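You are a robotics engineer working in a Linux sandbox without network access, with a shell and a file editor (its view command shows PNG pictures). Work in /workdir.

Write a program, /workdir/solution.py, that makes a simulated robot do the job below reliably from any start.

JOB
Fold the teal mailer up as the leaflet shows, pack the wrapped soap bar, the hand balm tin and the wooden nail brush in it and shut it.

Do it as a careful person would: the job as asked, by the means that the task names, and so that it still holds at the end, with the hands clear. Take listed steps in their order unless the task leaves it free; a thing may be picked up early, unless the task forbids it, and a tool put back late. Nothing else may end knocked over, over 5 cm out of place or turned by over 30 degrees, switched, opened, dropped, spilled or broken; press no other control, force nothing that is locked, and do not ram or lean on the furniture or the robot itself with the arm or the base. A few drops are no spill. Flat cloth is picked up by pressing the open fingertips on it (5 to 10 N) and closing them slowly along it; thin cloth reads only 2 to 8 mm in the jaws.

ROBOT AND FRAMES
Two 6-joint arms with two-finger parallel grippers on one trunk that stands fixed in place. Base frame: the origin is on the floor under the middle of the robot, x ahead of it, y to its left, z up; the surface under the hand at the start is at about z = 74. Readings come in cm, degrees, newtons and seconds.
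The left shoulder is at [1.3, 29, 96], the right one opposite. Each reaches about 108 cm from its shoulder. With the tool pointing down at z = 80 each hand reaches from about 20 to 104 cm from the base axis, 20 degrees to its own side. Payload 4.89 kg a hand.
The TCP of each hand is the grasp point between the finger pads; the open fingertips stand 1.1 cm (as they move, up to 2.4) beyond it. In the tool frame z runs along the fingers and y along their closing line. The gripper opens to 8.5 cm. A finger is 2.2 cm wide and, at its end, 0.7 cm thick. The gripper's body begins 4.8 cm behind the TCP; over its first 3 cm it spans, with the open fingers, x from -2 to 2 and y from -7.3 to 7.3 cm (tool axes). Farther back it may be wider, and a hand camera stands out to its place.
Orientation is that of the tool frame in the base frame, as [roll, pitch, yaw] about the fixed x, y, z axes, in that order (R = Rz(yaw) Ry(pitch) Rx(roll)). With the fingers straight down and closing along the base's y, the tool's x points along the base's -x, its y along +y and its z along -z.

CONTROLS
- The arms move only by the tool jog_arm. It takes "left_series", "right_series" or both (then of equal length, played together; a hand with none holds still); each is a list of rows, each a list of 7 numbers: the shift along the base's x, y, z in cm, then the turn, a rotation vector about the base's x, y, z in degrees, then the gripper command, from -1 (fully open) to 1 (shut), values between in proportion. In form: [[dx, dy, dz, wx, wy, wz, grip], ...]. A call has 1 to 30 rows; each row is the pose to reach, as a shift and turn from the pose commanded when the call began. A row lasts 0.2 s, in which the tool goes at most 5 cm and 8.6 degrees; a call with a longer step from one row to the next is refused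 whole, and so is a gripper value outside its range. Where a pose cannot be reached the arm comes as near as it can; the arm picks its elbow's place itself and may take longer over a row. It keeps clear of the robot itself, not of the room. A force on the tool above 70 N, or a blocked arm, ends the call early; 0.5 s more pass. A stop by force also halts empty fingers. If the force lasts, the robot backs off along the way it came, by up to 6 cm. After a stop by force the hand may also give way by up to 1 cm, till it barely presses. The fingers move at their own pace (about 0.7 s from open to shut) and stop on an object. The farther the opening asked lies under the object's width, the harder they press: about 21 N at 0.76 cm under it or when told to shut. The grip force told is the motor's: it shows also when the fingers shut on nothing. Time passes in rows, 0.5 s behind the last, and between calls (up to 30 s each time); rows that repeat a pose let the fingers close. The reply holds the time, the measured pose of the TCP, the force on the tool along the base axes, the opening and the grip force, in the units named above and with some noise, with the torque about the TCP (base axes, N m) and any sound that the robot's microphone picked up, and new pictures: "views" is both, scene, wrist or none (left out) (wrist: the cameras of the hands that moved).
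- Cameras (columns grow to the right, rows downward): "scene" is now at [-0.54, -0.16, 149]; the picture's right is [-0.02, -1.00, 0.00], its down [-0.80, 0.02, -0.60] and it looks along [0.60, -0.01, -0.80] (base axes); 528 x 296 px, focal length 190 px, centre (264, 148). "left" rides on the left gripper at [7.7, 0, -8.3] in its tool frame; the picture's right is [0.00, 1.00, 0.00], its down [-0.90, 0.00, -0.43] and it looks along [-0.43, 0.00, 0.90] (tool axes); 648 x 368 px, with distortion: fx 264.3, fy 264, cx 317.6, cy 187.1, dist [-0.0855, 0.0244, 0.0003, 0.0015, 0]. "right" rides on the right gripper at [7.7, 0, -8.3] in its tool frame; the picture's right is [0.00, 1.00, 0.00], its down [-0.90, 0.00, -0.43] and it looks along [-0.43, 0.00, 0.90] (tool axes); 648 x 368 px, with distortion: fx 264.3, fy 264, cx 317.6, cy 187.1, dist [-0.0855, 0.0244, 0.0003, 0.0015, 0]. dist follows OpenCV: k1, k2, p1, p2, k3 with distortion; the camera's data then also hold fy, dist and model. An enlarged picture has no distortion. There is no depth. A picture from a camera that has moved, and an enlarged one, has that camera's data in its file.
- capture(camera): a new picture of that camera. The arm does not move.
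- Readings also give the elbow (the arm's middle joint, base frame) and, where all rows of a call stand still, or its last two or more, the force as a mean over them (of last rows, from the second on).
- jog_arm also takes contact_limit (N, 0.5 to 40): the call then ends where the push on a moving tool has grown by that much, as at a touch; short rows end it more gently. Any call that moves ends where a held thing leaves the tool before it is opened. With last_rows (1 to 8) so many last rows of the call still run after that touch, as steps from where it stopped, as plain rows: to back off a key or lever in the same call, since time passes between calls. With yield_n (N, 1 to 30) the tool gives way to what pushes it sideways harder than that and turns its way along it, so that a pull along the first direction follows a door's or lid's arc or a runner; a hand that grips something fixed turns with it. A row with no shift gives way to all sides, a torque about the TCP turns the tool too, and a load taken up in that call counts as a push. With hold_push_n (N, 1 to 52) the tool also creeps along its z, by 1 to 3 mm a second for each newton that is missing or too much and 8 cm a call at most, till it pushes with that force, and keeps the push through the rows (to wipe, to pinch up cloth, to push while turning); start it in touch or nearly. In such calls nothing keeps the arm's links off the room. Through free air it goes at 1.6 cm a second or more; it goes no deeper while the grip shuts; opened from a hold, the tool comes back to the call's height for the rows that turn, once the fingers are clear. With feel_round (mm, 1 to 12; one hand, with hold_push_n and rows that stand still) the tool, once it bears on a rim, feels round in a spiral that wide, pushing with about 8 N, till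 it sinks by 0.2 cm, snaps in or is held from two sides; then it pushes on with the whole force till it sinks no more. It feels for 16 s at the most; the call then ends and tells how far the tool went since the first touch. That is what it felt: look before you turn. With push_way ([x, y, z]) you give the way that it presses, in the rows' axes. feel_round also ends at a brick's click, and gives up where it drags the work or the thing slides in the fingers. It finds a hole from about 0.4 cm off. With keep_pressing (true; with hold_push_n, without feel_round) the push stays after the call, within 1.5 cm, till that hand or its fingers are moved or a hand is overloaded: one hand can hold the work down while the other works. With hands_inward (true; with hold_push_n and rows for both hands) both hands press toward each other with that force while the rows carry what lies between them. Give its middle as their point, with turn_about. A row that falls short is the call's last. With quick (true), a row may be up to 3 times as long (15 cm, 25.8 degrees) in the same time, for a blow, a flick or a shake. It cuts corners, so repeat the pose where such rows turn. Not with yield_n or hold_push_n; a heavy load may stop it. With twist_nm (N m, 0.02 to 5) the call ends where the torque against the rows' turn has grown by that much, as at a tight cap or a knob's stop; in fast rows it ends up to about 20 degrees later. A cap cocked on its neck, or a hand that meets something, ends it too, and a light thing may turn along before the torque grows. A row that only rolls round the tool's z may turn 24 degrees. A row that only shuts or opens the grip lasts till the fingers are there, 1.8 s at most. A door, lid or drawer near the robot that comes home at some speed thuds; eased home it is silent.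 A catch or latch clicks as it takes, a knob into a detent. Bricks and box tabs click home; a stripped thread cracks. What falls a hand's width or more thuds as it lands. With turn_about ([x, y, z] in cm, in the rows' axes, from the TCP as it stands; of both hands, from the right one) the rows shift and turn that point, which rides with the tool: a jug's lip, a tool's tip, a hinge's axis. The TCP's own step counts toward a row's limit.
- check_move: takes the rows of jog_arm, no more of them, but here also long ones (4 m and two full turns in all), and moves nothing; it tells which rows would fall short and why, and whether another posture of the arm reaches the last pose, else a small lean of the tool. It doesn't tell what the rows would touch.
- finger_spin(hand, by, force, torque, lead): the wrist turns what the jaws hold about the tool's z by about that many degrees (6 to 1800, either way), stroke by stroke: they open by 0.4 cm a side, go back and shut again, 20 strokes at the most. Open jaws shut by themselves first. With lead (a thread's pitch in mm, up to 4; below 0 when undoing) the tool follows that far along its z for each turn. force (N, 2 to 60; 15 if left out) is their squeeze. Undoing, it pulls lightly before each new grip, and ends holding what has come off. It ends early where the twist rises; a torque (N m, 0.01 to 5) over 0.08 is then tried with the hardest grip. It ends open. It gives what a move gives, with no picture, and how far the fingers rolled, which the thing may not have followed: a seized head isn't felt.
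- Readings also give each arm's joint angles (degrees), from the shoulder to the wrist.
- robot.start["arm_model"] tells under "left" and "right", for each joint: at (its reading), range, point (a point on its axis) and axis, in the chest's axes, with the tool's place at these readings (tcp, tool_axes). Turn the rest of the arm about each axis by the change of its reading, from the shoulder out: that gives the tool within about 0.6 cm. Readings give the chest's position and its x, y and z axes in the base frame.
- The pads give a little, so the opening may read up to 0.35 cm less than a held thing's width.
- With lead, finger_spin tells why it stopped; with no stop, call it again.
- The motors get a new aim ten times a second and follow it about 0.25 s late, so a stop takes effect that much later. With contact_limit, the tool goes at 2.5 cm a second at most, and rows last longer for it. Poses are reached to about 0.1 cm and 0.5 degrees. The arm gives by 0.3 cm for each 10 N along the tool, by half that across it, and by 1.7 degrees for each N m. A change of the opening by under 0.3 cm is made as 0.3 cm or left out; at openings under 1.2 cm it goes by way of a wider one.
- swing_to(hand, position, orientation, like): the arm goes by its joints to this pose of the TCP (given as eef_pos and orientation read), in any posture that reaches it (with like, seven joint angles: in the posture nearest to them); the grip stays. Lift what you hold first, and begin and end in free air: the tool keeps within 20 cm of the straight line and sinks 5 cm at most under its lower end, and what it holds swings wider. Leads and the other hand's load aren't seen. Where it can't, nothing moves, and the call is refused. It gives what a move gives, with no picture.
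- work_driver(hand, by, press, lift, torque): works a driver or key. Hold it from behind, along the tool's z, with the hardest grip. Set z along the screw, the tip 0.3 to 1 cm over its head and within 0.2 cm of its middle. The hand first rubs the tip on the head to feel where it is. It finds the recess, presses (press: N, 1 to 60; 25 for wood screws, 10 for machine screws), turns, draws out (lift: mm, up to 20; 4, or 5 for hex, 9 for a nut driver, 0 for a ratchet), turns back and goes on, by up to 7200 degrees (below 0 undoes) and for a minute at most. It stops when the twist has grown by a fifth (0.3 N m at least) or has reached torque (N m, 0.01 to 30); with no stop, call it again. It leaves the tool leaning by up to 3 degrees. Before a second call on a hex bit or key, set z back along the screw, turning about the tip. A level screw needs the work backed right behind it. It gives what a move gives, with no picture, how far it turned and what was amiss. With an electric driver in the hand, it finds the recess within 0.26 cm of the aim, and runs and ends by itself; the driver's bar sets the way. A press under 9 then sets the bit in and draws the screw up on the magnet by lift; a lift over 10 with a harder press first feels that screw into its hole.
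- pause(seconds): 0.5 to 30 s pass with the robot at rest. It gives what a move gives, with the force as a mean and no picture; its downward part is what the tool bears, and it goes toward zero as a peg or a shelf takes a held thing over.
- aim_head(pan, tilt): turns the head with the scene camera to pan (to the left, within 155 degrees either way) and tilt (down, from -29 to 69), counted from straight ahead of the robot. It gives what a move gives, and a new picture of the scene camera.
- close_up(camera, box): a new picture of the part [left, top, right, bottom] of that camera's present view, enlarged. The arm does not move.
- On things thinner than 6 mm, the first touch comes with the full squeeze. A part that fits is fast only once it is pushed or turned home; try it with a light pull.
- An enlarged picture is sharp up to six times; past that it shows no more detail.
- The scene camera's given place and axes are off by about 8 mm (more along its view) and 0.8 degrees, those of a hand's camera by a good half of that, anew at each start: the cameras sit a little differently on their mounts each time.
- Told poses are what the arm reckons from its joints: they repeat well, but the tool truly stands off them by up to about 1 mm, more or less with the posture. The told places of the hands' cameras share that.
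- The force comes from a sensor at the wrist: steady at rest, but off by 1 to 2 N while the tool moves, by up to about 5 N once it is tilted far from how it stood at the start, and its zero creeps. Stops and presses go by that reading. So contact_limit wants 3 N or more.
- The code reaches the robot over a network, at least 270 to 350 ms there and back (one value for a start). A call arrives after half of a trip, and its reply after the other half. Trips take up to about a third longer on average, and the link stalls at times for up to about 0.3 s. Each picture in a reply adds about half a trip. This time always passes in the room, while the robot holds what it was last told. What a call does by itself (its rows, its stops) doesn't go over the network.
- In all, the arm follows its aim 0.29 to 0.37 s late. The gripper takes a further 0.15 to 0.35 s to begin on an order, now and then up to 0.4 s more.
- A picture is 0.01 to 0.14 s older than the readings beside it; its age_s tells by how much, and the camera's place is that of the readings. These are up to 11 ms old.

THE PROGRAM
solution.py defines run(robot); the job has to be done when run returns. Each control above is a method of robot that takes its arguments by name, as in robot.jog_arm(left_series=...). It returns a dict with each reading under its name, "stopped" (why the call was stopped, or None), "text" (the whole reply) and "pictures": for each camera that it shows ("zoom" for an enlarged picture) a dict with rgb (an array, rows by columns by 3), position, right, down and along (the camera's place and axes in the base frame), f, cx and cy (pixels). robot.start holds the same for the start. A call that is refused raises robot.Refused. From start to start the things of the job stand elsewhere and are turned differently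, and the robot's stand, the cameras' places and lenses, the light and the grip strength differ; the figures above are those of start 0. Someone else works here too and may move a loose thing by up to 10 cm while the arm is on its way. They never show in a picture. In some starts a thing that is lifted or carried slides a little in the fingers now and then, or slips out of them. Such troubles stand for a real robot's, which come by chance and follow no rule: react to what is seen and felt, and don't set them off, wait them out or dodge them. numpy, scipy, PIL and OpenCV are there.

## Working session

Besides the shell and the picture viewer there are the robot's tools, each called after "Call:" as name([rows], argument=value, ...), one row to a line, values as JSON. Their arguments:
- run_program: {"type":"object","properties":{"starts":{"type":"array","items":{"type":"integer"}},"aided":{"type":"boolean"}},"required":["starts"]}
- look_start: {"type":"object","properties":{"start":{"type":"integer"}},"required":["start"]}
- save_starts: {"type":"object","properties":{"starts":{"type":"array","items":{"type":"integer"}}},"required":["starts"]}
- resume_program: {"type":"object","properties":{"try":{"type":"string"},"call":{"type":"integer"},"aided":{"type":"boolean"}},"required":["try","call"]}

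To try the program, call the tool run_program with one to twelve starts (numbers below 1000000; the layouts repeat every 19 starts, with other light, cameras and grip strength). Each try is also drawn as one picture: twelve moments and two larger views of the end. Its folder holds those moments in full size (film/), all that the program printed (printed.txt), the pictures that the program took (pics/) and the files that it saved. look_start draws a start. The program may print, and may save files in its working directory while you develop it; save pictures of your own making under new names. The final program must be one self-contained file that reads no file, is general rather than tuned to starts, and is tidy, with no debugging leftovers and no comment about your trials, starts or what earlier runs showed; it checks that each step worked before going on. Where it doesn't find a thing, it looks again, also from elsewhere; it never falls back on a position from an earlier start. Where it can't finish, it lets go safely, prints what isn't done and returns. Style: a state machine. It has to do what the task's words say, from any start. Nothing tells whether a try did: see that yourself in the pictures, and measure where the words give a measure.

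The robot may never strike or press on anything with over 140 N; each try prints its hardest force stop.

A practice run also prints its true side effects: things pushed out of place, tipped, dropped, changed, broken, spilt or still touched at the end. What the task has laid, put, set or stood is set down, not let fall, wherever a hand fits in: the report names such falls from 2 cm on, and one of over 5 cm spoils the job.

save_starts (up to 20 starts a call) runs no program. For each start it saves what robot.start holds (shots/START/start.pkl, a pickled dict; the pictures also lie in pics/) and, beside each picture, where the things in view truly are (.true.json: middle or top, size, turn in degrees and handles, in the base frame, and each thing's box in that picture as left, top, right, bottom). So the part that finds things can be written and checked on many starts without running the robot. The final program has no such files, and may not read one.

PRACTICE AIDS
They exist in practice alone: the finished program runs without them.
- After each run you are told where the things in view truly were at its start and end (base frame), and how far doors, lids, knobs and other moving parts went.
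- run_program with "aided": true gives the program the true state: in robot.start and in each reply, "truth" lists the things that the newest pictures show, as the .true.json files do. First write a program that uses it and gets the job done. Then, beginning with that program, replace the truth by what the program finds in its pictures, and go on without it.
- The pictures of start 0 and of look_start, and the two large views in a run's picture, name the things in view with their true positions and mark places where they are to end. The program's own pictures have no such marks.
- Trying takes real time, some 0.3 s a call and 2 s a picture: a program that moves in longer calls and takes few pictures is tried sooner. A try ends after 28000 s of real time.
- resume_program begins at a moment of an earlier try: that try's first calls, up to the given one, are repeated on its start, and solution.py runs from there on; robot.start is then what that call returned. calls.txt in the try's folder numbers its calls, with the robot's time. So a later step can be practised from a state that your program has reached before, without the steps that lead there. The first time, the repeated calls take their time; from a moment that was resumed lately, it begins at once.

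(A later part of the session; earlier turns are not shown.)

```bash
cd /workdir && cat src/10_base.py src/20_model.py src/30_hands.py
```

```text
"""Fold a roll-end mailer from its flat blank, pack three things in it and shut it.

Lengths are in cm, angles in degrees, forces in newtons.  The box frame has its
origin on the table under the middle of the base panel, X towards the lid, Y to the left.
"""
import re
from collections import Counter, namedtuple

import cv2
import numpy as np
from scipy import ndimage
from scipy.spatial.transform import Rotation

EX, EY, EZ = np.eye(3)
LEFT, RIGHT = 1, -1
HAND = {LEFT: "left", RIGHT: "right"}


class Setback(Exception):
    """A step did not go as planned; the hands withdraw and the scene is looked at again."""


class GiveUp(Exception):
    """The job cannot be finished."""


# ---------------------------------------------------------------- geometry

def vec(*values):
    return np.array(values, float)


def unit(v):
    v = np.asarray(v, float)
    return v / np.linalg.norm(v)


def rot(axis, degrees):
    x, y, z = unit(axis)
    k = np.array([[0, -z, y], [z, 0, -x], [-y, x, 0]])
    a = np.radians(degrees)
    return np.eye(3) + np.sin(a) * k + (1 - np.cos(a)) * k @ k


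def aim(fingers, camera):
    """Tool orientation with the fingers along one direction and the camera towards another."""
    z = unit(fingers)
    x = unit(np.asarray(camera, float) - z * np.dot(camera, z))
    return np.c_[x, np.cross(z, x), z]


def bearing(degrees):
    return vec(np.cos(np.radians(degrees)), np.sin(np.radians(degrees)), 0)


def lean(towards, degrees):
    """Rotation that tips the top of an upright thing towards a level direction."""
    return rot(np.cross(EZ, towards), degrees)


def wrap(degrees, period=360.0):
    return (degrees + period / 2) % period - period / 2


# ---------------------------------------------------------------- the mailer

CARD = 0.31
BASE_X, BASE_Y = 6.65, 10.83
WALL_Y, FRONT_X = 10.5, 13.1
LID_X, LID_Y, TUCK_X, TUCK_END = 13.12, 9.69, 26.1, 31.95
WING_END, EAR_END = 15.2, 16.5
TOP_Y, INNER_Y, INNER_END = 17.33, 18.01, 24.2

Panel = namedtuple("Panel", "parent hinge outward outline")


def _panels():
    def across(half):
        return half + [(x, -y) for x, y in half[::-1]]

    notch = [(-FRONT_X + 1.1 * np.sin(a), 1.1 * np.cos(a)) for a in (0, 0.6, 1.2)]
    corner = [(TUCK_END - 2.2 + 2.2 * np.sin(a), 7.0 + 2.2 * np.cos(a)) for a in np.linspace(0, np.pi / 2, 4)]
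    panels = {
        "base": Panel(None, None, None, across([(-BASE_X, BASE_Y), (BASE_X, BASE_Y)])),
        "front": Panel("base", -BASE_X * EX, -EX, across([(-BASE_X, WALL_Y), (-FRONT_X, WALL_Y)] + notch)),
        "back": Panel("base", BASE_X * EX, EX, across([(BASE_X, WALL_Y), (LID_X, WALL_Y)])),
        "lid": Panel("back", LID_X * EX, EX, across([(LID_X, LID_Y), (TUCK_X, LID_Y)])),
        "tuck": Panel("lid", TUCK_X * EX, EX, across([(TUCK_X, 9.2)] + corner)),
    }
    ear = [(6.9, WALL_Y), (6.95, EAR_END), (11.35, EAR_END), (12.65, 14.15), (12.95, WALL_Y)]
    wing = [(13.4, LID_Y), (13.55, 10.6), (14.2, 11.8), (15.2, 12.9), (16.8, 14.1),
            (18.7, WING_END), (23.5, WING_END), (25.35, LID_Y)]
    sides = {
        "front ear": ("front", WALL_Y, [(-x, y) for x, y in ear]),
        "back ear": ("back", WALL_Y, ear),
        "wing": ("lid", LID_Y, wing),
        "outer": ("base", BASE_Y, [(-6.8, BASE_Y), (-6.8, TOP_Y), (6.8, TOP_Y), (6.8, BASE_Y)]),
        "top": ("outer", TOP_Y, [(-6.8, TOP_Y), (-6.8, INNER_Y), (6.8, INNER_Y), (6.8, TOP_Y)]),
        "inner": ("top", INNER_Y, [(-6.4, INNER_Y), (-6.1, INNER_END), (6.1, INNER_END), (6.4, INNER_Y)]),
    }
    for side in HAND:
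        for name, (parent, y, outline) in sides.items():
            panels[name, side] = Panel((parent, side) if parent in sides else parent, side * y * EY,
                                       side * EY, [(x, side * y) for x, y in outline])
    return panels


PANELS = _panels()
HINGES = [name for name in PANELS if name != "base"]


def fold_frames(angles):
    """For each panel, the rotation and shift that take it from the flat blank to its folded place."""
    frames = {"base": (np.eye(3), np.zeros(3))}
    for name in HINGES:
        panel = PANELS[name]
        R, t = frames[panel.parent]
        if angles.get(name):
            pivot = panel.hinge + EZ * CARD / 2
            turn = rot(np.cross(panel.outward, EZ), angles[name])
            R, t = R @ turn, t + R @ (pivot - turn @ pivot)
        frames[name] = R, t
    return frames


def outside_of(name, x, y, angles):
    """A point of the flat blank on a panel's outer face once folded, and the normal into that face."""
    R, t = fold_frames(angles)[name]
    return R @ vec(x, y, 0) + t, R[:, 2]


class Mailer(namedtuple("Mailer", "place angles")):
    """place: x, y and height of the box frame's origin and its heading; angles: how far each hinge is folded."""

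    def frames(self):
        turn = rot(EZ, self.place[3])
        return {name: (turn @ R, turn @ t + self.place[:3]) for name, (R, t) in fold_frames(self.angles).items()}

    def to_base(self, points):
        return np.asarray(points, float) @ rot(EZ, self.place[3]).T + self.place[:3]

    def to_box(self, points):
        return (points - self.place[:3]) @ rot(EZ, self.place[3])

    def folded(self, angles):
        return Mailer(self.place, {**self.angles, **angles})


def _edge_points(name):
    """Points along a panel's outline, the outward direction at each, and whether it lies on a cut edge."""
    corners = np.array([(x, y, 0) for x, y in PANELS[name].outline])
    hinged = [panel for other, panel in PANELS.items() if panel.parent and name in (other, panel.parent)]
    points, normals = [], []
    for a, b in zip(corners, np.roll(corners, -1, 0)):
        count = int(np.ceil(np.linalg.norm(b - a) / 0.7))
        normal = unit(np.cross(b - a, EZ))
        points += [a + (b - a) * (k + 0.5) / count for k in range(count)]
        normals += [normal * np.sign(normal @ (a - corners.mean(0)))] * count
    points = np.array(points)
    cut = np.all([np.abs((points - panel.hinge) @ panel.outward) > 0.05 for panel in hinged], 0)
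    return corners, points, np.array(normals), cut


EDGES = {name: _edge_points(name) for name in PANELS}
FLAT = dict.fromkeys(HINGES, 0.0)
MIDDLE = vec(7, 0, 0)
BLANK = np.vstack([points[cut] for _, points, _, cut in EDGES.values()])


# ---------------------------------------------------------------- the things to pack

Item = namedtuple("Item", "name length width")
SOAP, TIN, BRUSH = Item("soap bar", 7.8, 5.0), Item("balm tin", 5.3, 5.3), Item("nail brush", 8.4, 3.2)
ITEMS = SOAP, TIN, BRUSH
ITEM_HEIGHT = 2.0

# where a thing lies: its middle on the table, and the heading of its length
Spot = namedtuple("Spot", "point heading")


def gap(item, spot, points):
    """How far points lie from a thing's outline, seen from above."""
    offset = ((points - spot.point) @ rot(EZ, spot.heading))[..., :2]
    if item is TIN:
        return np.linalg.norm(offset, axis=-1) - item.width / 2
    return np.linalg.norm(np.maximum(np.abs(offset) - vec(item.length, item.width) / 2, 0), axis=-1)

# ---------------------------------------------------------------- the hands

OPEN = 8.53
PAD_X, PAD_Y, FINGER_Y = 1.1, 0.65, 1.3
UPRIGHT = aim(-EZ, -EX)

# tip: middle between the fingertips; pace: cm a row on the way here; wait: rows to stay
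Pose = namedtuple("Pose", "tip R width pace wait", defaults=(4.0, 0))


def reach(width):
    """How far the fingertips stand beyond the TCP at this opening."""
    return np.sqrt(5.75 ** 2 - (3.7 - (OPEN - width) / 2) ** 2) - 3.3


def moved(pose, shift=0.0, pace=4.0, wait=0, **changes):
    return pose._replace(tip=pose.tip + shift, pace=pace, wait=wait, **changes)


def touching(point, into, R, width, pace=4.0, wait=0, finger=None):
    """The pose in which the fingertips touch a plane at a point, coming along its normal."""
    span = PAD_X * np.sign(np.round(R[:, 0] @ into, 3)) * R[:, 0]
    if finger is None:
        finger = np.sign(np.round(R[:, 1] @ into, 3))
    return Pose(point - span - finger * (width / 2 + 0.4) * R[:, 1], R, width, pace, wait)


class Hands:
    """Moves both hands through poses that are given in a work frame."""

    def __init__(self, robot):
        self.robot = robot
        self.reply = robot.start
        self.origin, self.axes = np.zeros(3), np.eye(3)
        self.goal = {}
        self.carrying = False
        self.clicks = 0
        self.width = {side: self.opening(side) for side in HAND}
        for side in HAND:
            self.resync(side)

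    def call(self, name, **arguments):
        try:
            reply = getattr(self.robot, name)(**arguments)
        except self.robot.Refused as refusal:
            raise Setback(f"{name} was refused: {refusal}")
        if "left_eef_pos" in reply:
            self.reply = reply
        self.clicks += sum(line.count("click") for line in re.findall(r"heard:.*", reply["text"]))
        return reply

    def use_frame(self, origin, heading):
        self.origin, self.axes = np.asarray(origin, float), rot(EZ, heading)

    def _tool(self, side):
        turn = Rotation.from_euler("xyz", self.reply[HAND[side] + "_orientation"], degrees=True)
        return np.array(self.reply[HAND[side] + "_eef_pos"]), turn.as_matrix()

    def _in_frame(self, tcp, R, width):
        return Pose(self.axes.T @ (tcp + R[:, 2] * reach(width) - self.origin), self.axes.T @ R, width)

    def _in_base(self, pose):
        R = self.axes @ pose.R
        return self.origin + self.axes @ pose.tip - R[:, 2] * reach(pose.width), R

    def resync(self, side):
        self.goal[side] = self._tool(side)

    def opening(self, side):
        return float(np.clip(self.reply[HAND[side] + "_width"], 0, OPEN))

    def pose(self, side):
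        """The pose that the hand was last told."""
        return self._in_frame(*self.goal[side], self.width[side])

    def measured(self, side):
        return self._in_frame(*self._tool(side), self.opening(side))

    def in_room(self, side):
        """The measured pose in the base frame."""
        tcp, R = self._tool(side)
        return Pose(tcp + R[:, 2] * reach(self.opening(side)), R, self.opening(side))

    def force(self, side):
        name = HAND[side]
        return self.axes.T @ np.array(self.reply.get(name + "_mean force", self.reply[name + "_contact_force"]))

    def _steps(self, side, path):
        steps, last = [], self.pose(side)
        for pose in path:
            turn = Rotation.from_matrix(pose.R @ last.R.T).as_rotvec()
            way = max(np.linalg.norm(pose.tip - last.tip) / pose.pace, np.degrees(np.linalg.norm(turn)) / 8.0,
                      np.linalg.norm(self._in_base(pose)[0] - self._in_base(last)[0]) / 4.5)
            count = max(1, int(np.ceil(way - 1e-6)))
            for share in np.arange(1, count + 1) / count:
                steps.append(Pose(last.tip + share * (pose.tip - last.tip),
                                  Rotation.from_rotvec(share * turn).as_matrix() @ last.R,
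                                  last.width + share * (pose.width - last.width)))
            steps += steps[-1:] * pose.wait
            last = pose
        return steps

    def _rows(self, side, steps):
        tcp0, R0 = self.goal[side]
        rows = []
        for pose in steps:
            tcp, R = self._in_base(pose)
            turn = Rotation.from_matrix(R @ R0.T).as_rotvec(degrees=True)
            rows.append([*map(float, tcp - tcp0), *map(float, turn), float(np.clip(1 - 2 * pose.width / OPEN, -1, 1))])
        return rows

    def move(self, paths, **options):
        """Plays a list of poses for each given hand.  Tells whether a touch ended the move."""
        steps = {side: self._steps(side, path) for side, path in paths.items()}
        count = max(map(len, steps.values()))
        steps = {side: path + path[-1:] * (count - len(path)) for side, path in steps.items()}
        first = 0
        while first < count:
            part = {side: path[first:first + 30] for side, path in steps.items()}
            series = {HAND[side] + "_series": self._rows(side, path) for side, path in part.items()}
            stopped = self.call("jog_arm", **series, **options)["stopped"]
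            row = re.search(r"row (\d+)", stopped or "")
            played = int(row.group(1)) if row else 30
            short = False
            for side, path in part.items():
                last = path[:played][-1]
                self.goal[side], self.width[side] = self._in_base(last), last.width
                short |= np.linalg.norm(self._tool(side)[0] - self.goal[side][0]) > 2.2
            if stopped or short:
                for side in HAND if stopped else part:
                    self.resync(side)
                if stopped and "left the tool" in stopped and not self.carrying:
                    played = max(played - 1, 1)
                elif stopped and "contact_limit" in options:
                    return True
                else:
                    raise Setback(f"a move ended early: {stopped or 'out of reach'}")
            first += played
        return False

    def settle(self, paths):
        """Moves hands to poses in free air and lets them come to rest there."""
        self.move({side: [*path[:-1], path[-1]._replace(wait=1)] for side, path in paths.items()})
        for side in paths:
            self.resync(side)

    def feel(self, side, way, limit=3.0, pace=0.25):
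        """Goes along a way till the hand touches something.  Tells whether it did."""
        return self.move({side: [moved(self.pose(side), way, pace)]}, contact_limit=limit)

    def press(self, side, newtons, way=-EZ, rows=5, then=()):
        """Presses along a way, also through some further poses, and keeps the push after the call."""
        self.move({side: [moved(self.pose(side), wait=rows), *then]}, hold_push_n=newtons, keep_pressing=True,
                  push_way=[float(v) for v in self.axes @ way])
        self.resync(side)

    def lift(self, side, height=2.5):
        """Ends a press."""
        self.resync(side)
        self.move({side: [moved(self.pose(side), height * EZ, 1.0, 1)]})
        self.resync(side)
```

```bash
cd /workdir && cat src/40_eyes.py
```

```text
# ---------------------------------------------------------------- pictures

TEAL_EDGE = 0.13


def sample(image, pixels):
    """Values of a one-channel picture at pixels, interpolated."""
    return ndimage.map_coordinates(image, [pixels[..., 1], pixels[..., 0]], order=1, mode="nearest")


def disc(radius):
    return cv2.getStructuringElement(cv2.MORPH_ELLIPSE, (2 * radius + 1, 2 * radius + 1))


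def fill(canvas, pixels, value=1):
    cv2.fillPoly(canvas, [np.round(np.clip(pixels, -4000, 4000) * 8).astype(np.int32)], value, shift=3)


def tealness(colour):
    red, green, blue = np.moveaxis(colour, -1, 0)
    return (green - red - 2 * np.maximum(blue - 1.12 * green, 0)) / (green + red + 0.1)


class View:
    """A picture without distortion, its camera, and its colours as multiples of the table's colour."""

    def __init__(self, camera, picture, error, around):
        self.camera = camera
        self.focal = vec(picture["f"], picture.get("fy", picture["f"]))
        self.centre = vec(picture["cx"], picture["cy"]) - 0.5
        rgb = np.asarray(picture["rgb"], np.float32)
        if picture.get("dist") is not None:
            matrix = np.r_[np.c_[np.diag(self.focal), self.centre], [EZ]]
            rgb = cv2.undistort(rgb, matrix, np.asarray(picture["dist"], float))
        self.shape = rgb.shape[:2]
        self.told = np.asarray(picture["position"], float), np.c_[picture["right"], picture["down"], picture["along"]]
        self.correct(error)
        self.hidden = np.zeros(self.shape, np.uint8)
        rgb = cv2.GaussianBlur(rgb, (0, 0), 0.7)
        self.colour = rgb / self._table_colour(rgb, around)

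    def correct(self, error):
        """Sets the camera off its told place by a shift (cm) and a turn (degrees) in its own axes."""
        position, axes = self.told
        self.position = position + axes @ error[:3]
        self.axes = axes @ Rotation.from_rotvec(error[3:], degrees=True).as_matrix()

    def _table_colour(self, rgb, around):
        """The commonest greyish colour on the table's level round a point."""
        spots = around + np.mgrid[-15:26, -35:36, :1].reshape(3, -1).T
        pixels = self.pixels(spots)
        column, row = np.round(pixels[self.shows(pixels)]).astype(int).T
        colours = rgb[row, column] if len(row) > 200 else rgb[::8, ::8].reshape(-1, 3)
        colours = np.log(colours[(tealness(colours / 90) < 0.08) & (colours.max(1) > 45)] + 1)
        middle = np.median(colours, 0)
        for limit in (0.15, 0.08, 0.05):
            offset = colours - middle
            spread = np.ptp(offset, axis=1)
            middle = np.median(colours[spread <= max(limit, np.percentile(spread, 20))], 0)
        return np.exp(middle).astype(np.float32)

    def pixels(self, points):
        seen = (points - self.position) @ self.axes
        return seen[..., :2] / np.maximum(seen[..., 2:], 1.0) * self.focal + self.centre

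    def shows(self, pixels, margin=2):
        inside = np.all((pixels >= margin) & (pixels <= vec(*self.shape[::-1]) - 1 - margin), -1)
        return inside & (sample(self.hidden, pixels) == 0)

    def hide_hand(self, pose):
        """Marks where the camera's own gripper covers the picture."""
        tip, R, width = pose[:3]
        for finger in (-1, 1):
            for part in (((-0.2, -0.3), (width / 2 + 1.5, -0.3), (width / 2 + 2.3, 3.6), (-0.2, 3.6)),
                         ((-0.2, 3.0), (width / 2 + 2.3, 3.0), (width / 2 + 3.6, 4.8), (7.6, 8.5), (-0.2, 8.5))):
                inner = width / 2 if part[0][1] < 0 else 0
                corners = [tip + R @ vec(x, finger * max(y, y + inner * (y < 0)), -back)
                           for y, back in part for x in (-1.4, 1.4 if back < 3.3 else 2.3)]
                fill(self.hidden, cv2.convexHull(self.pixels(np.array(corners)).astype(np.float32))[:, 0])

    def from_above(self, grid):
        """The colours at a grid of points, and which of them the picture shows."""
        pixels = self.pixels(grid).astype(np.float32)
        return cv2.remap(self.colour, pixels, None, cv2.INTER_LINEAR), self.shows(pixels)


class Eyes:
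    """Takes views with the three cameras and keeps how far each one sits off its told place."""

    def __init__(self, hands):
        self.hands = hands
        self.errors = {camera: np.zeros(6) for camera in ("scene", *HAND.values())}
        self.head = None

    def turn_head(self, pan, tilt):
        picture = self.hands.call("aim_head", pan=pan, tilt=tilt)["pictures"]["scene"]
        self.head = View("scene", picture, np.zeros(6), vec(60, 0, 74))

    def from_head(self, around, half):
        """An enlarged view that reaches so far to either side of a point."""
        size = half * self.head.focal[0] / np.linalg.norm(around - self.head.position) * vec(1, 0.56)
        middle = np.clip(self.head.pixels(around), size, vec(*self.head.shape[::-1]) - size)
        box = [int(value) for value in (*(middle - size), *(middle + size))]
        picture = self.hands.call("close_up", camera="scene", box=box)["pictures"]["zoom"]
        return View("scene", picture, self.errors["scene"], around * (1, 1, 0) + self.hands.origin[2] * EZ)

    def from_hand(self, side, around):
        picture = self.hands.call("capture", camera=HAND[side])["pictures"][HAND[side]]
        view = View(HAND[side], picture, self.errors[HAND[side]], around)
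        view.hide_hand(self.hands.in_room(side))
        return view


def level_grid(corner, size, step):
    """Points on a level plane; rows run along x, columns along y."""
    rows, columns = np.meshgrid(np.arange(0, size[0], step), np.arange(0, size[1], step), indexing="ij")
    return corner + np.stack([rows, columns, 0 * rows], -1)


def best_match(evidence, grid, outlines, headings):
    """Where flat outlines cover the most evidence on a level grid: the share covered, the place and the heading."""
    step = grid[1, 0, 0] - grid[0, 0, 0]
    half = int(max(np.abs(outline).max() for outline in outlines) * 1.42 / step) + 2
    best = -np.inf, None, None
    for heading in headings:
        shape = np.zeros((2 * half + 1, 2 * half + 1), np.float32)
        for outline in outlines:
            fill(shape, (outline @ rot(EZ, heading).T)[:, 1::-1] / step + half)
        share = cv2.filter2D(evidence.astype(np.float32), -1, shape / shape.sum(), borderType=cv2.BORDER_CONSTANT)
        cell = np.unravel_index(share.argmax(), share.shape)
        if share[cell] > best[0]:
            best = share[cell], grid[cell], float(heading)
    return best


# ---------------------------------------------------------------- measuring the mailer

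class Silhouette:
    """What a view shows of teal card: its area, the distance to its border, and the brown cut edges on it."""

    def __init__(self, view):
        self.view = view
        teal = tealness(view.colour)
        closed = cv2.morphologyEx(teal, cv2.MORPH_CLOSE, disc(2))
        fine = cv2.resize(closed, None, fx=2, fy=2, interpolation=cv2.INTER_LINEAR) > TEAL_EDGE
        inside, outside = (cv2.distanceTransform(mask.astype(np.uint8), cv2.DIST_L2, 5) for mask in (fine, ~fine))
        self.distance = cv2.resize(np.where(fine, 0.5 - inside, outside - 0.5) / 2, view.shape[::-1], interpolation=cv2.INTER_AREA)
        known = view.hidden == 0
        self.area = (np.clip((closed - TEAL_EDGE) / 0.06, -1, 1) * known).astype(np.float32)
        self.lines = cv2.GaussianBlur(np.clip((closed - teal - 0.05) / 0.1, 0, 1) * (closed > TEAL_EDGE) * known, (0, 0), 1.5)

    def lift(self, R, t):
        """The step from a panel's outer face to the face that the camera sees."""
        return CARD * R[:, 2] * ((self.view.position - t) @ R[:, 2] > CARD / 2)

    def draw(self, frames):
        """The mailer as this view would show it: each panel's number, the nearest on top."""
        canvas = np.zeros(self.view.shape, np.uint8)
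        faces = [(number, EDGES[name][0] @ R.T + t + self.lift(R, t)) for number, (name, (R, t)) in enumerate(frames.items(), 1)]
        for number, corners in sorted(faces, key=lambda face: -np.linalg.norm(face[1].mean(0) - self.view.position)):
            fill(canvas, self.view.pixels(corners), number)
        return canvas

    def agreement(self, frames, hinge=None):
        """How well a state of the mailer explains the view, in pixels; with a hinge, its panel's cut edge counts too."""
        canvas = self.draw(frames)
        score = cv2.mean(self.area, canvas)[0] * cv2.countNonZero(canvas)
        if hinge is not None:
            R, t = frames[hinge]
            _, points, normals, cut = EDGES[hinge]
            points = (points[cut] + CARD / 2 * EZ) @ R.T + t
            towards = self.view.position - points
            facing = np.sum(normals[cut] @ R.T * towards, 1) > 0.3 * np.linalg.norm(towards, axis=1)
            score += 25 * np.sum(sample(self.lines, self.view.pixels(points[facing])))
        return score

    def border(self, frames):
        """For each panel, those points of its outline that lie on the mailer's border in this view."""
        canvas, chosen = (self.draw(frames) > 0).astype(np.float32), {}
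        for name, (R, t) in frames.items():
            _, points, normals, _ = EDGES[name]
            points = points + R.T @ self.lift(R, t)
            pixels = self.view.pixels(points @ R.T + t)
            along = self.view.pixels((points + 0.1 * np.cross(EZ, normals)) @ R.T + t) - pixels
            across = 3 * along[:, ::-1] * (1, -1) / (np.linalg.norm(along, axis=1, keepdims=True) + 1e-9)
            outward = self.view.pixels((points + 0.1 * normals) @ R.T + t) - pixels
            across *= np.sign(np.sum(across * outward, 1, keepdims=True))
            chosen[name] = points[(sample(canvas, pixels + across) < 0.1) & (sample(canvas, pixels - across) > 0.9)
                                  & self.view.shows(pixels + across) & self.view.shows(pixels - across)]
        return chosen

    def misses(self, frames, border):
        """How far, in pixels, the border points lie outside the teal area."""
        points = np.vstack([border[name] @ R.T + t for name, (R, t) in frames.items()])
        return sample(self.distance, self.view.pixels(points))


def align(shapes, mailer, free=(), errors=None):
    """Fits the mailer's place and some of its hinges to the borders in the views.

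    With errors (a dict by camera), it fits these too.  Returns the mailer and the share of its border that fits.
    """
    cameras = sorted(errors or ())

    def state(values):
        for shape in shapes if errors else ():
            errors[shape.view.camera] = values[3 + len(free):].reshape(-1, 6)[cameras.index(shape.view.camera)].copy()
            shape.view.correct(errors[shape.view.camera])
        return Mailer(mailer.place + np.insert(values[:3], 2, 0), mailer.angles).folded(
            {name: mailer.angles[name] + change for name, change in zip(free, values[3:])})

    def residuals(values, borders, scale):
        frames = state(values).frames()
        misses = np.concatenate([shape.misses(frames, border) for shape, border in zip(shapes, borders)])
        damped = np.sign(misses) * scale * np.sqrt(np.log1p((misses / scale) ** 2))
        return np.r_[damped, values[3:3 + len(free)] / 4, values[3 + len(free):] * 1.5]

    values = np.concatenate([np.zeros(3 + len(free))] + [errors[camera] for camera in cameras])
    for scale in (6.0, 2.0, 1.0):
        frames = state(values).frames()
        borders = [shape.border(frames) for shape in shapes]
        for _ in range(5):
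            now = residuals(values, borders, scale)
            slope = np.array([residuals(values + 0.03 * step, borders, scale) - now for step in np.eye(len(values))]).T / 0.03
            values = values - np.linalg.solve(slope.T @ slope + 0.01 * np.eye(len(values)), slope.T @ now)
    fitted = state(values)
    misses = np.concatenate([shape.misses(fitted.frames(), border) for shape, border in zip(shapes, borders)])
    return fitted, float(np.mean(np.abs(misses) < 2)) if len(misses) > 50 else 0.0


def agreement(shapes, mailer, hinge=None):
    frames = mailer.frames()
    return sum(shape.agreement(frames, hinge) for shape in shapes)


def search_place(shapes, mailer, strides):
    """Shifts and turns the mailer, in ever smaller strides, for as long as it explains the views better."""
    best = agreement(shapes, mailer)
    for stride in strides:
        steps = [sign * stride * step for step in (vec(1, 0, 0, 0), vec(0, 1, 0, 0), vec(0, 0, 0, 4)) for sign in (-1, 1)]
        while True:
            trials = [Mailer(mailer.place + step, mailer.angles) for step in steps]
            scores = [agreement(shapes, trial) for trial in trials]
            if max(scores) <= best:
                break
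            best, mailer = max(scores), trials[int(np.argmax(scores))]
    return mailer


def search_hinges(shapes, mailer, hinges):
    """Tries every angle for each hinge in turn; where the views cannot tell, the angle stays as it was."""
    for hinge in hinges:
        was = mailer.angles[hinge]
        angles = [was, *np.arange(-28, 116, 4.0)]
        scores = [agreement(shapes, mailer.folded({hinge: angle}), hinge) - min(2 * abs(angle - was), 60) for angle in angles]
        mailer = mailer.folded({hinge: angles[int(np.argmax(scores))]})
    return mailer


def find_blank(view, height):
    """The flat blank anywhere in a view, or None."""
    grid = level_grid(vec(15, -90, height + CARD), (110, 180), 1.0)
    colour, shown = view.from_above(grid)
    evidence = np.where(shown, np.where(tealness(colour) > TEAL_EDGE, 1, -1), 0)
    share, spot, heading = best_match(evidence, grid, [EDGES[name][0] for name in PANELS], range(-180, 180, 4))
    return Mailer(vec(*spot[:2], height, heading), FLAT) if share > 0.55 else None


def measure_mailer(views, mailer, hinges):
    """The mailer as the views show it, starting from a guess in which some hinges are in doubt; None if it does not fit."""
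    shapes = [Silhouette(view) for view in views]
    for strides, doubted in (((1.5, 0.5), hinges), ((6, 3, 1.5, 0.5), HINGES)):
        guess = mailer
        for _ in range(2):
            guess = search_hinges(shapes, search_place(shapes, guess, strides), doubted)
        fitted, share = align(shapes, guess, HINGES)
        if share > 0.7:
            return fitted
    return None


# ---------------------------------------------------------------- the table and the things on it

class Table:
    """A map of the table top: its front and left edge, and how much room there is at each place."""

    STEP = 0.5

    def __init__(self, view, mailer):
        self.grid = level_grid(vec(15, -90, mailer.place[2]), (115, 180), self.STEP)
        colour, shown = view.from_above(self.grid)
        red, green, blue = np.moveaxis(np.log(cv2.GaussianBlur(colour, (0, 0), 1.0) + 0.02), -1, 0)
        even = np.hypot(*np.gradient(green)) < 0.05
        bare = shown & even & (np.abs(red - blue) < 0.13) & (np.abs(red - green) < 0.08)
        blank = np.zeros(bare.shape, np.uint8)
        for corners, *_ in EDGES.values():
            fill(blank, self.cells(mailer.to_base(corners))[:, ::-1])
        patches, _ = ndimage.label(ndimage.binary_opening(bare, disc(3)))
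        beside = np.unique(patches[cv2.dilate(blank, disc(8)) > 0])
        top = np.isin(patches, [patch for patch in beside if patch and np.sum(patches == patch) > 1500])
        if top.sum() * self.STEP ** 2 < 2500:
            raise Setback("the table top was not made out")
        top = cv2.dilate(top.astype(np.uint8), disc(1))
        hull = np.zeros_like(top)
        fill(hull, cv2.convexHull(cv2.findNonZero(top))[:, 0])
        self.top = hull > 0
        self.front = np.median(self.grid[self.top.argmax(0), 0, 0][self.top.any(0)])
        self.left = np.median(self.grid[0, -1 - self.top[:, ::-1].argmax(1), 1][self.top.any(1)])
        self.free = top | cv2.dilate(blank, disc(5)) | (self.grid[..., 0] < self.front + 3)

    def clear_of(self, spots):
        """Notes which of the things on the table are loose ones; what remains must not be touched."""
        free = self.free > 0
        for item, spot in spots.items():
            free |= gap(item, spot, self.grid) < 3.5
        blocked = ndimage.binary_opening(~free, disc(2))
        self.distance = ndimage.distance_transform_edt(~blocked) * self.STEP

    def cells(self, points):
        return (points - self.grid[0, 0])[..., :2] / self.STEP

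    def room(self, points):
        return sample(self.distance, self.cells(points)[..., ::-1])

    def holds(self, points):
        return sample(self.top.astype(np.float32), self.cells(points)[..., ::-1]) > 0.5


def coloured_like(item, colour):
    red, green, blue = np.moveaxis(np.log(colour + 0.02), -1, 0)
    if item is TIN:
        return (red - green > 0.07) & (blue - green > 0.07) & (green > -1.7)
    yellow = red - green < 0.3 * (red - blue)
    return (red > green) & (green > -1.0) & (yellow & (red - blue > 0.28) if item is SOAP else ~yellow & (red - blue > 0.48))


def find_item(view, item, grid, allowed, slack):
    """Where a view shows a patch of a thing's colour and, within some slack, its size; None if nowhere."""
    step = grid[1, 0, 0] - grid[0, 0, 0]
    colour, shown = view.from_above(grid + ITEM_HEIGHT / 2 * EZ)
    mask = ndimage.binary_opening(coloured_like(item, colour) & shown & allowed, disc(1))
    mask = cv2.morphologyEx(mask.astype(np.uint8), cv2.MORPH_CLOSE, disc(int(1.3 / step)))
    best = slack, None
    for outline in cv2.findContours(mask, cv2.RETR_EXTERNAL, cv2.CHAIN_APPROX_NONE)[0]:
        corners = grid[0, 0] + step * np.c_[cv2.boxPoints(cv2.minAreaRect(outline))[:, ::-1], np.zeros(4)]
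        short, long = sorted(np.diff(corners[:3], axis=0), key=np.linalg.norm)
        size = vec(np.linalg.norm(long), np.linalg.norm(short))
        misfit = np.abs(size + step - vec(item.length, item.width) - 0.5).max()
        if misfit < best[0] and cv2.contourArea(outline) * step ** 2 > 0.55 * size.prod():
            heading = 0.0 if item is TIN else wrap(np.degrees(np.arctan2(long[1], long[0])), 180)
            best = misfit, Spot(corners.mean(0), heading)
    return best[1]
```

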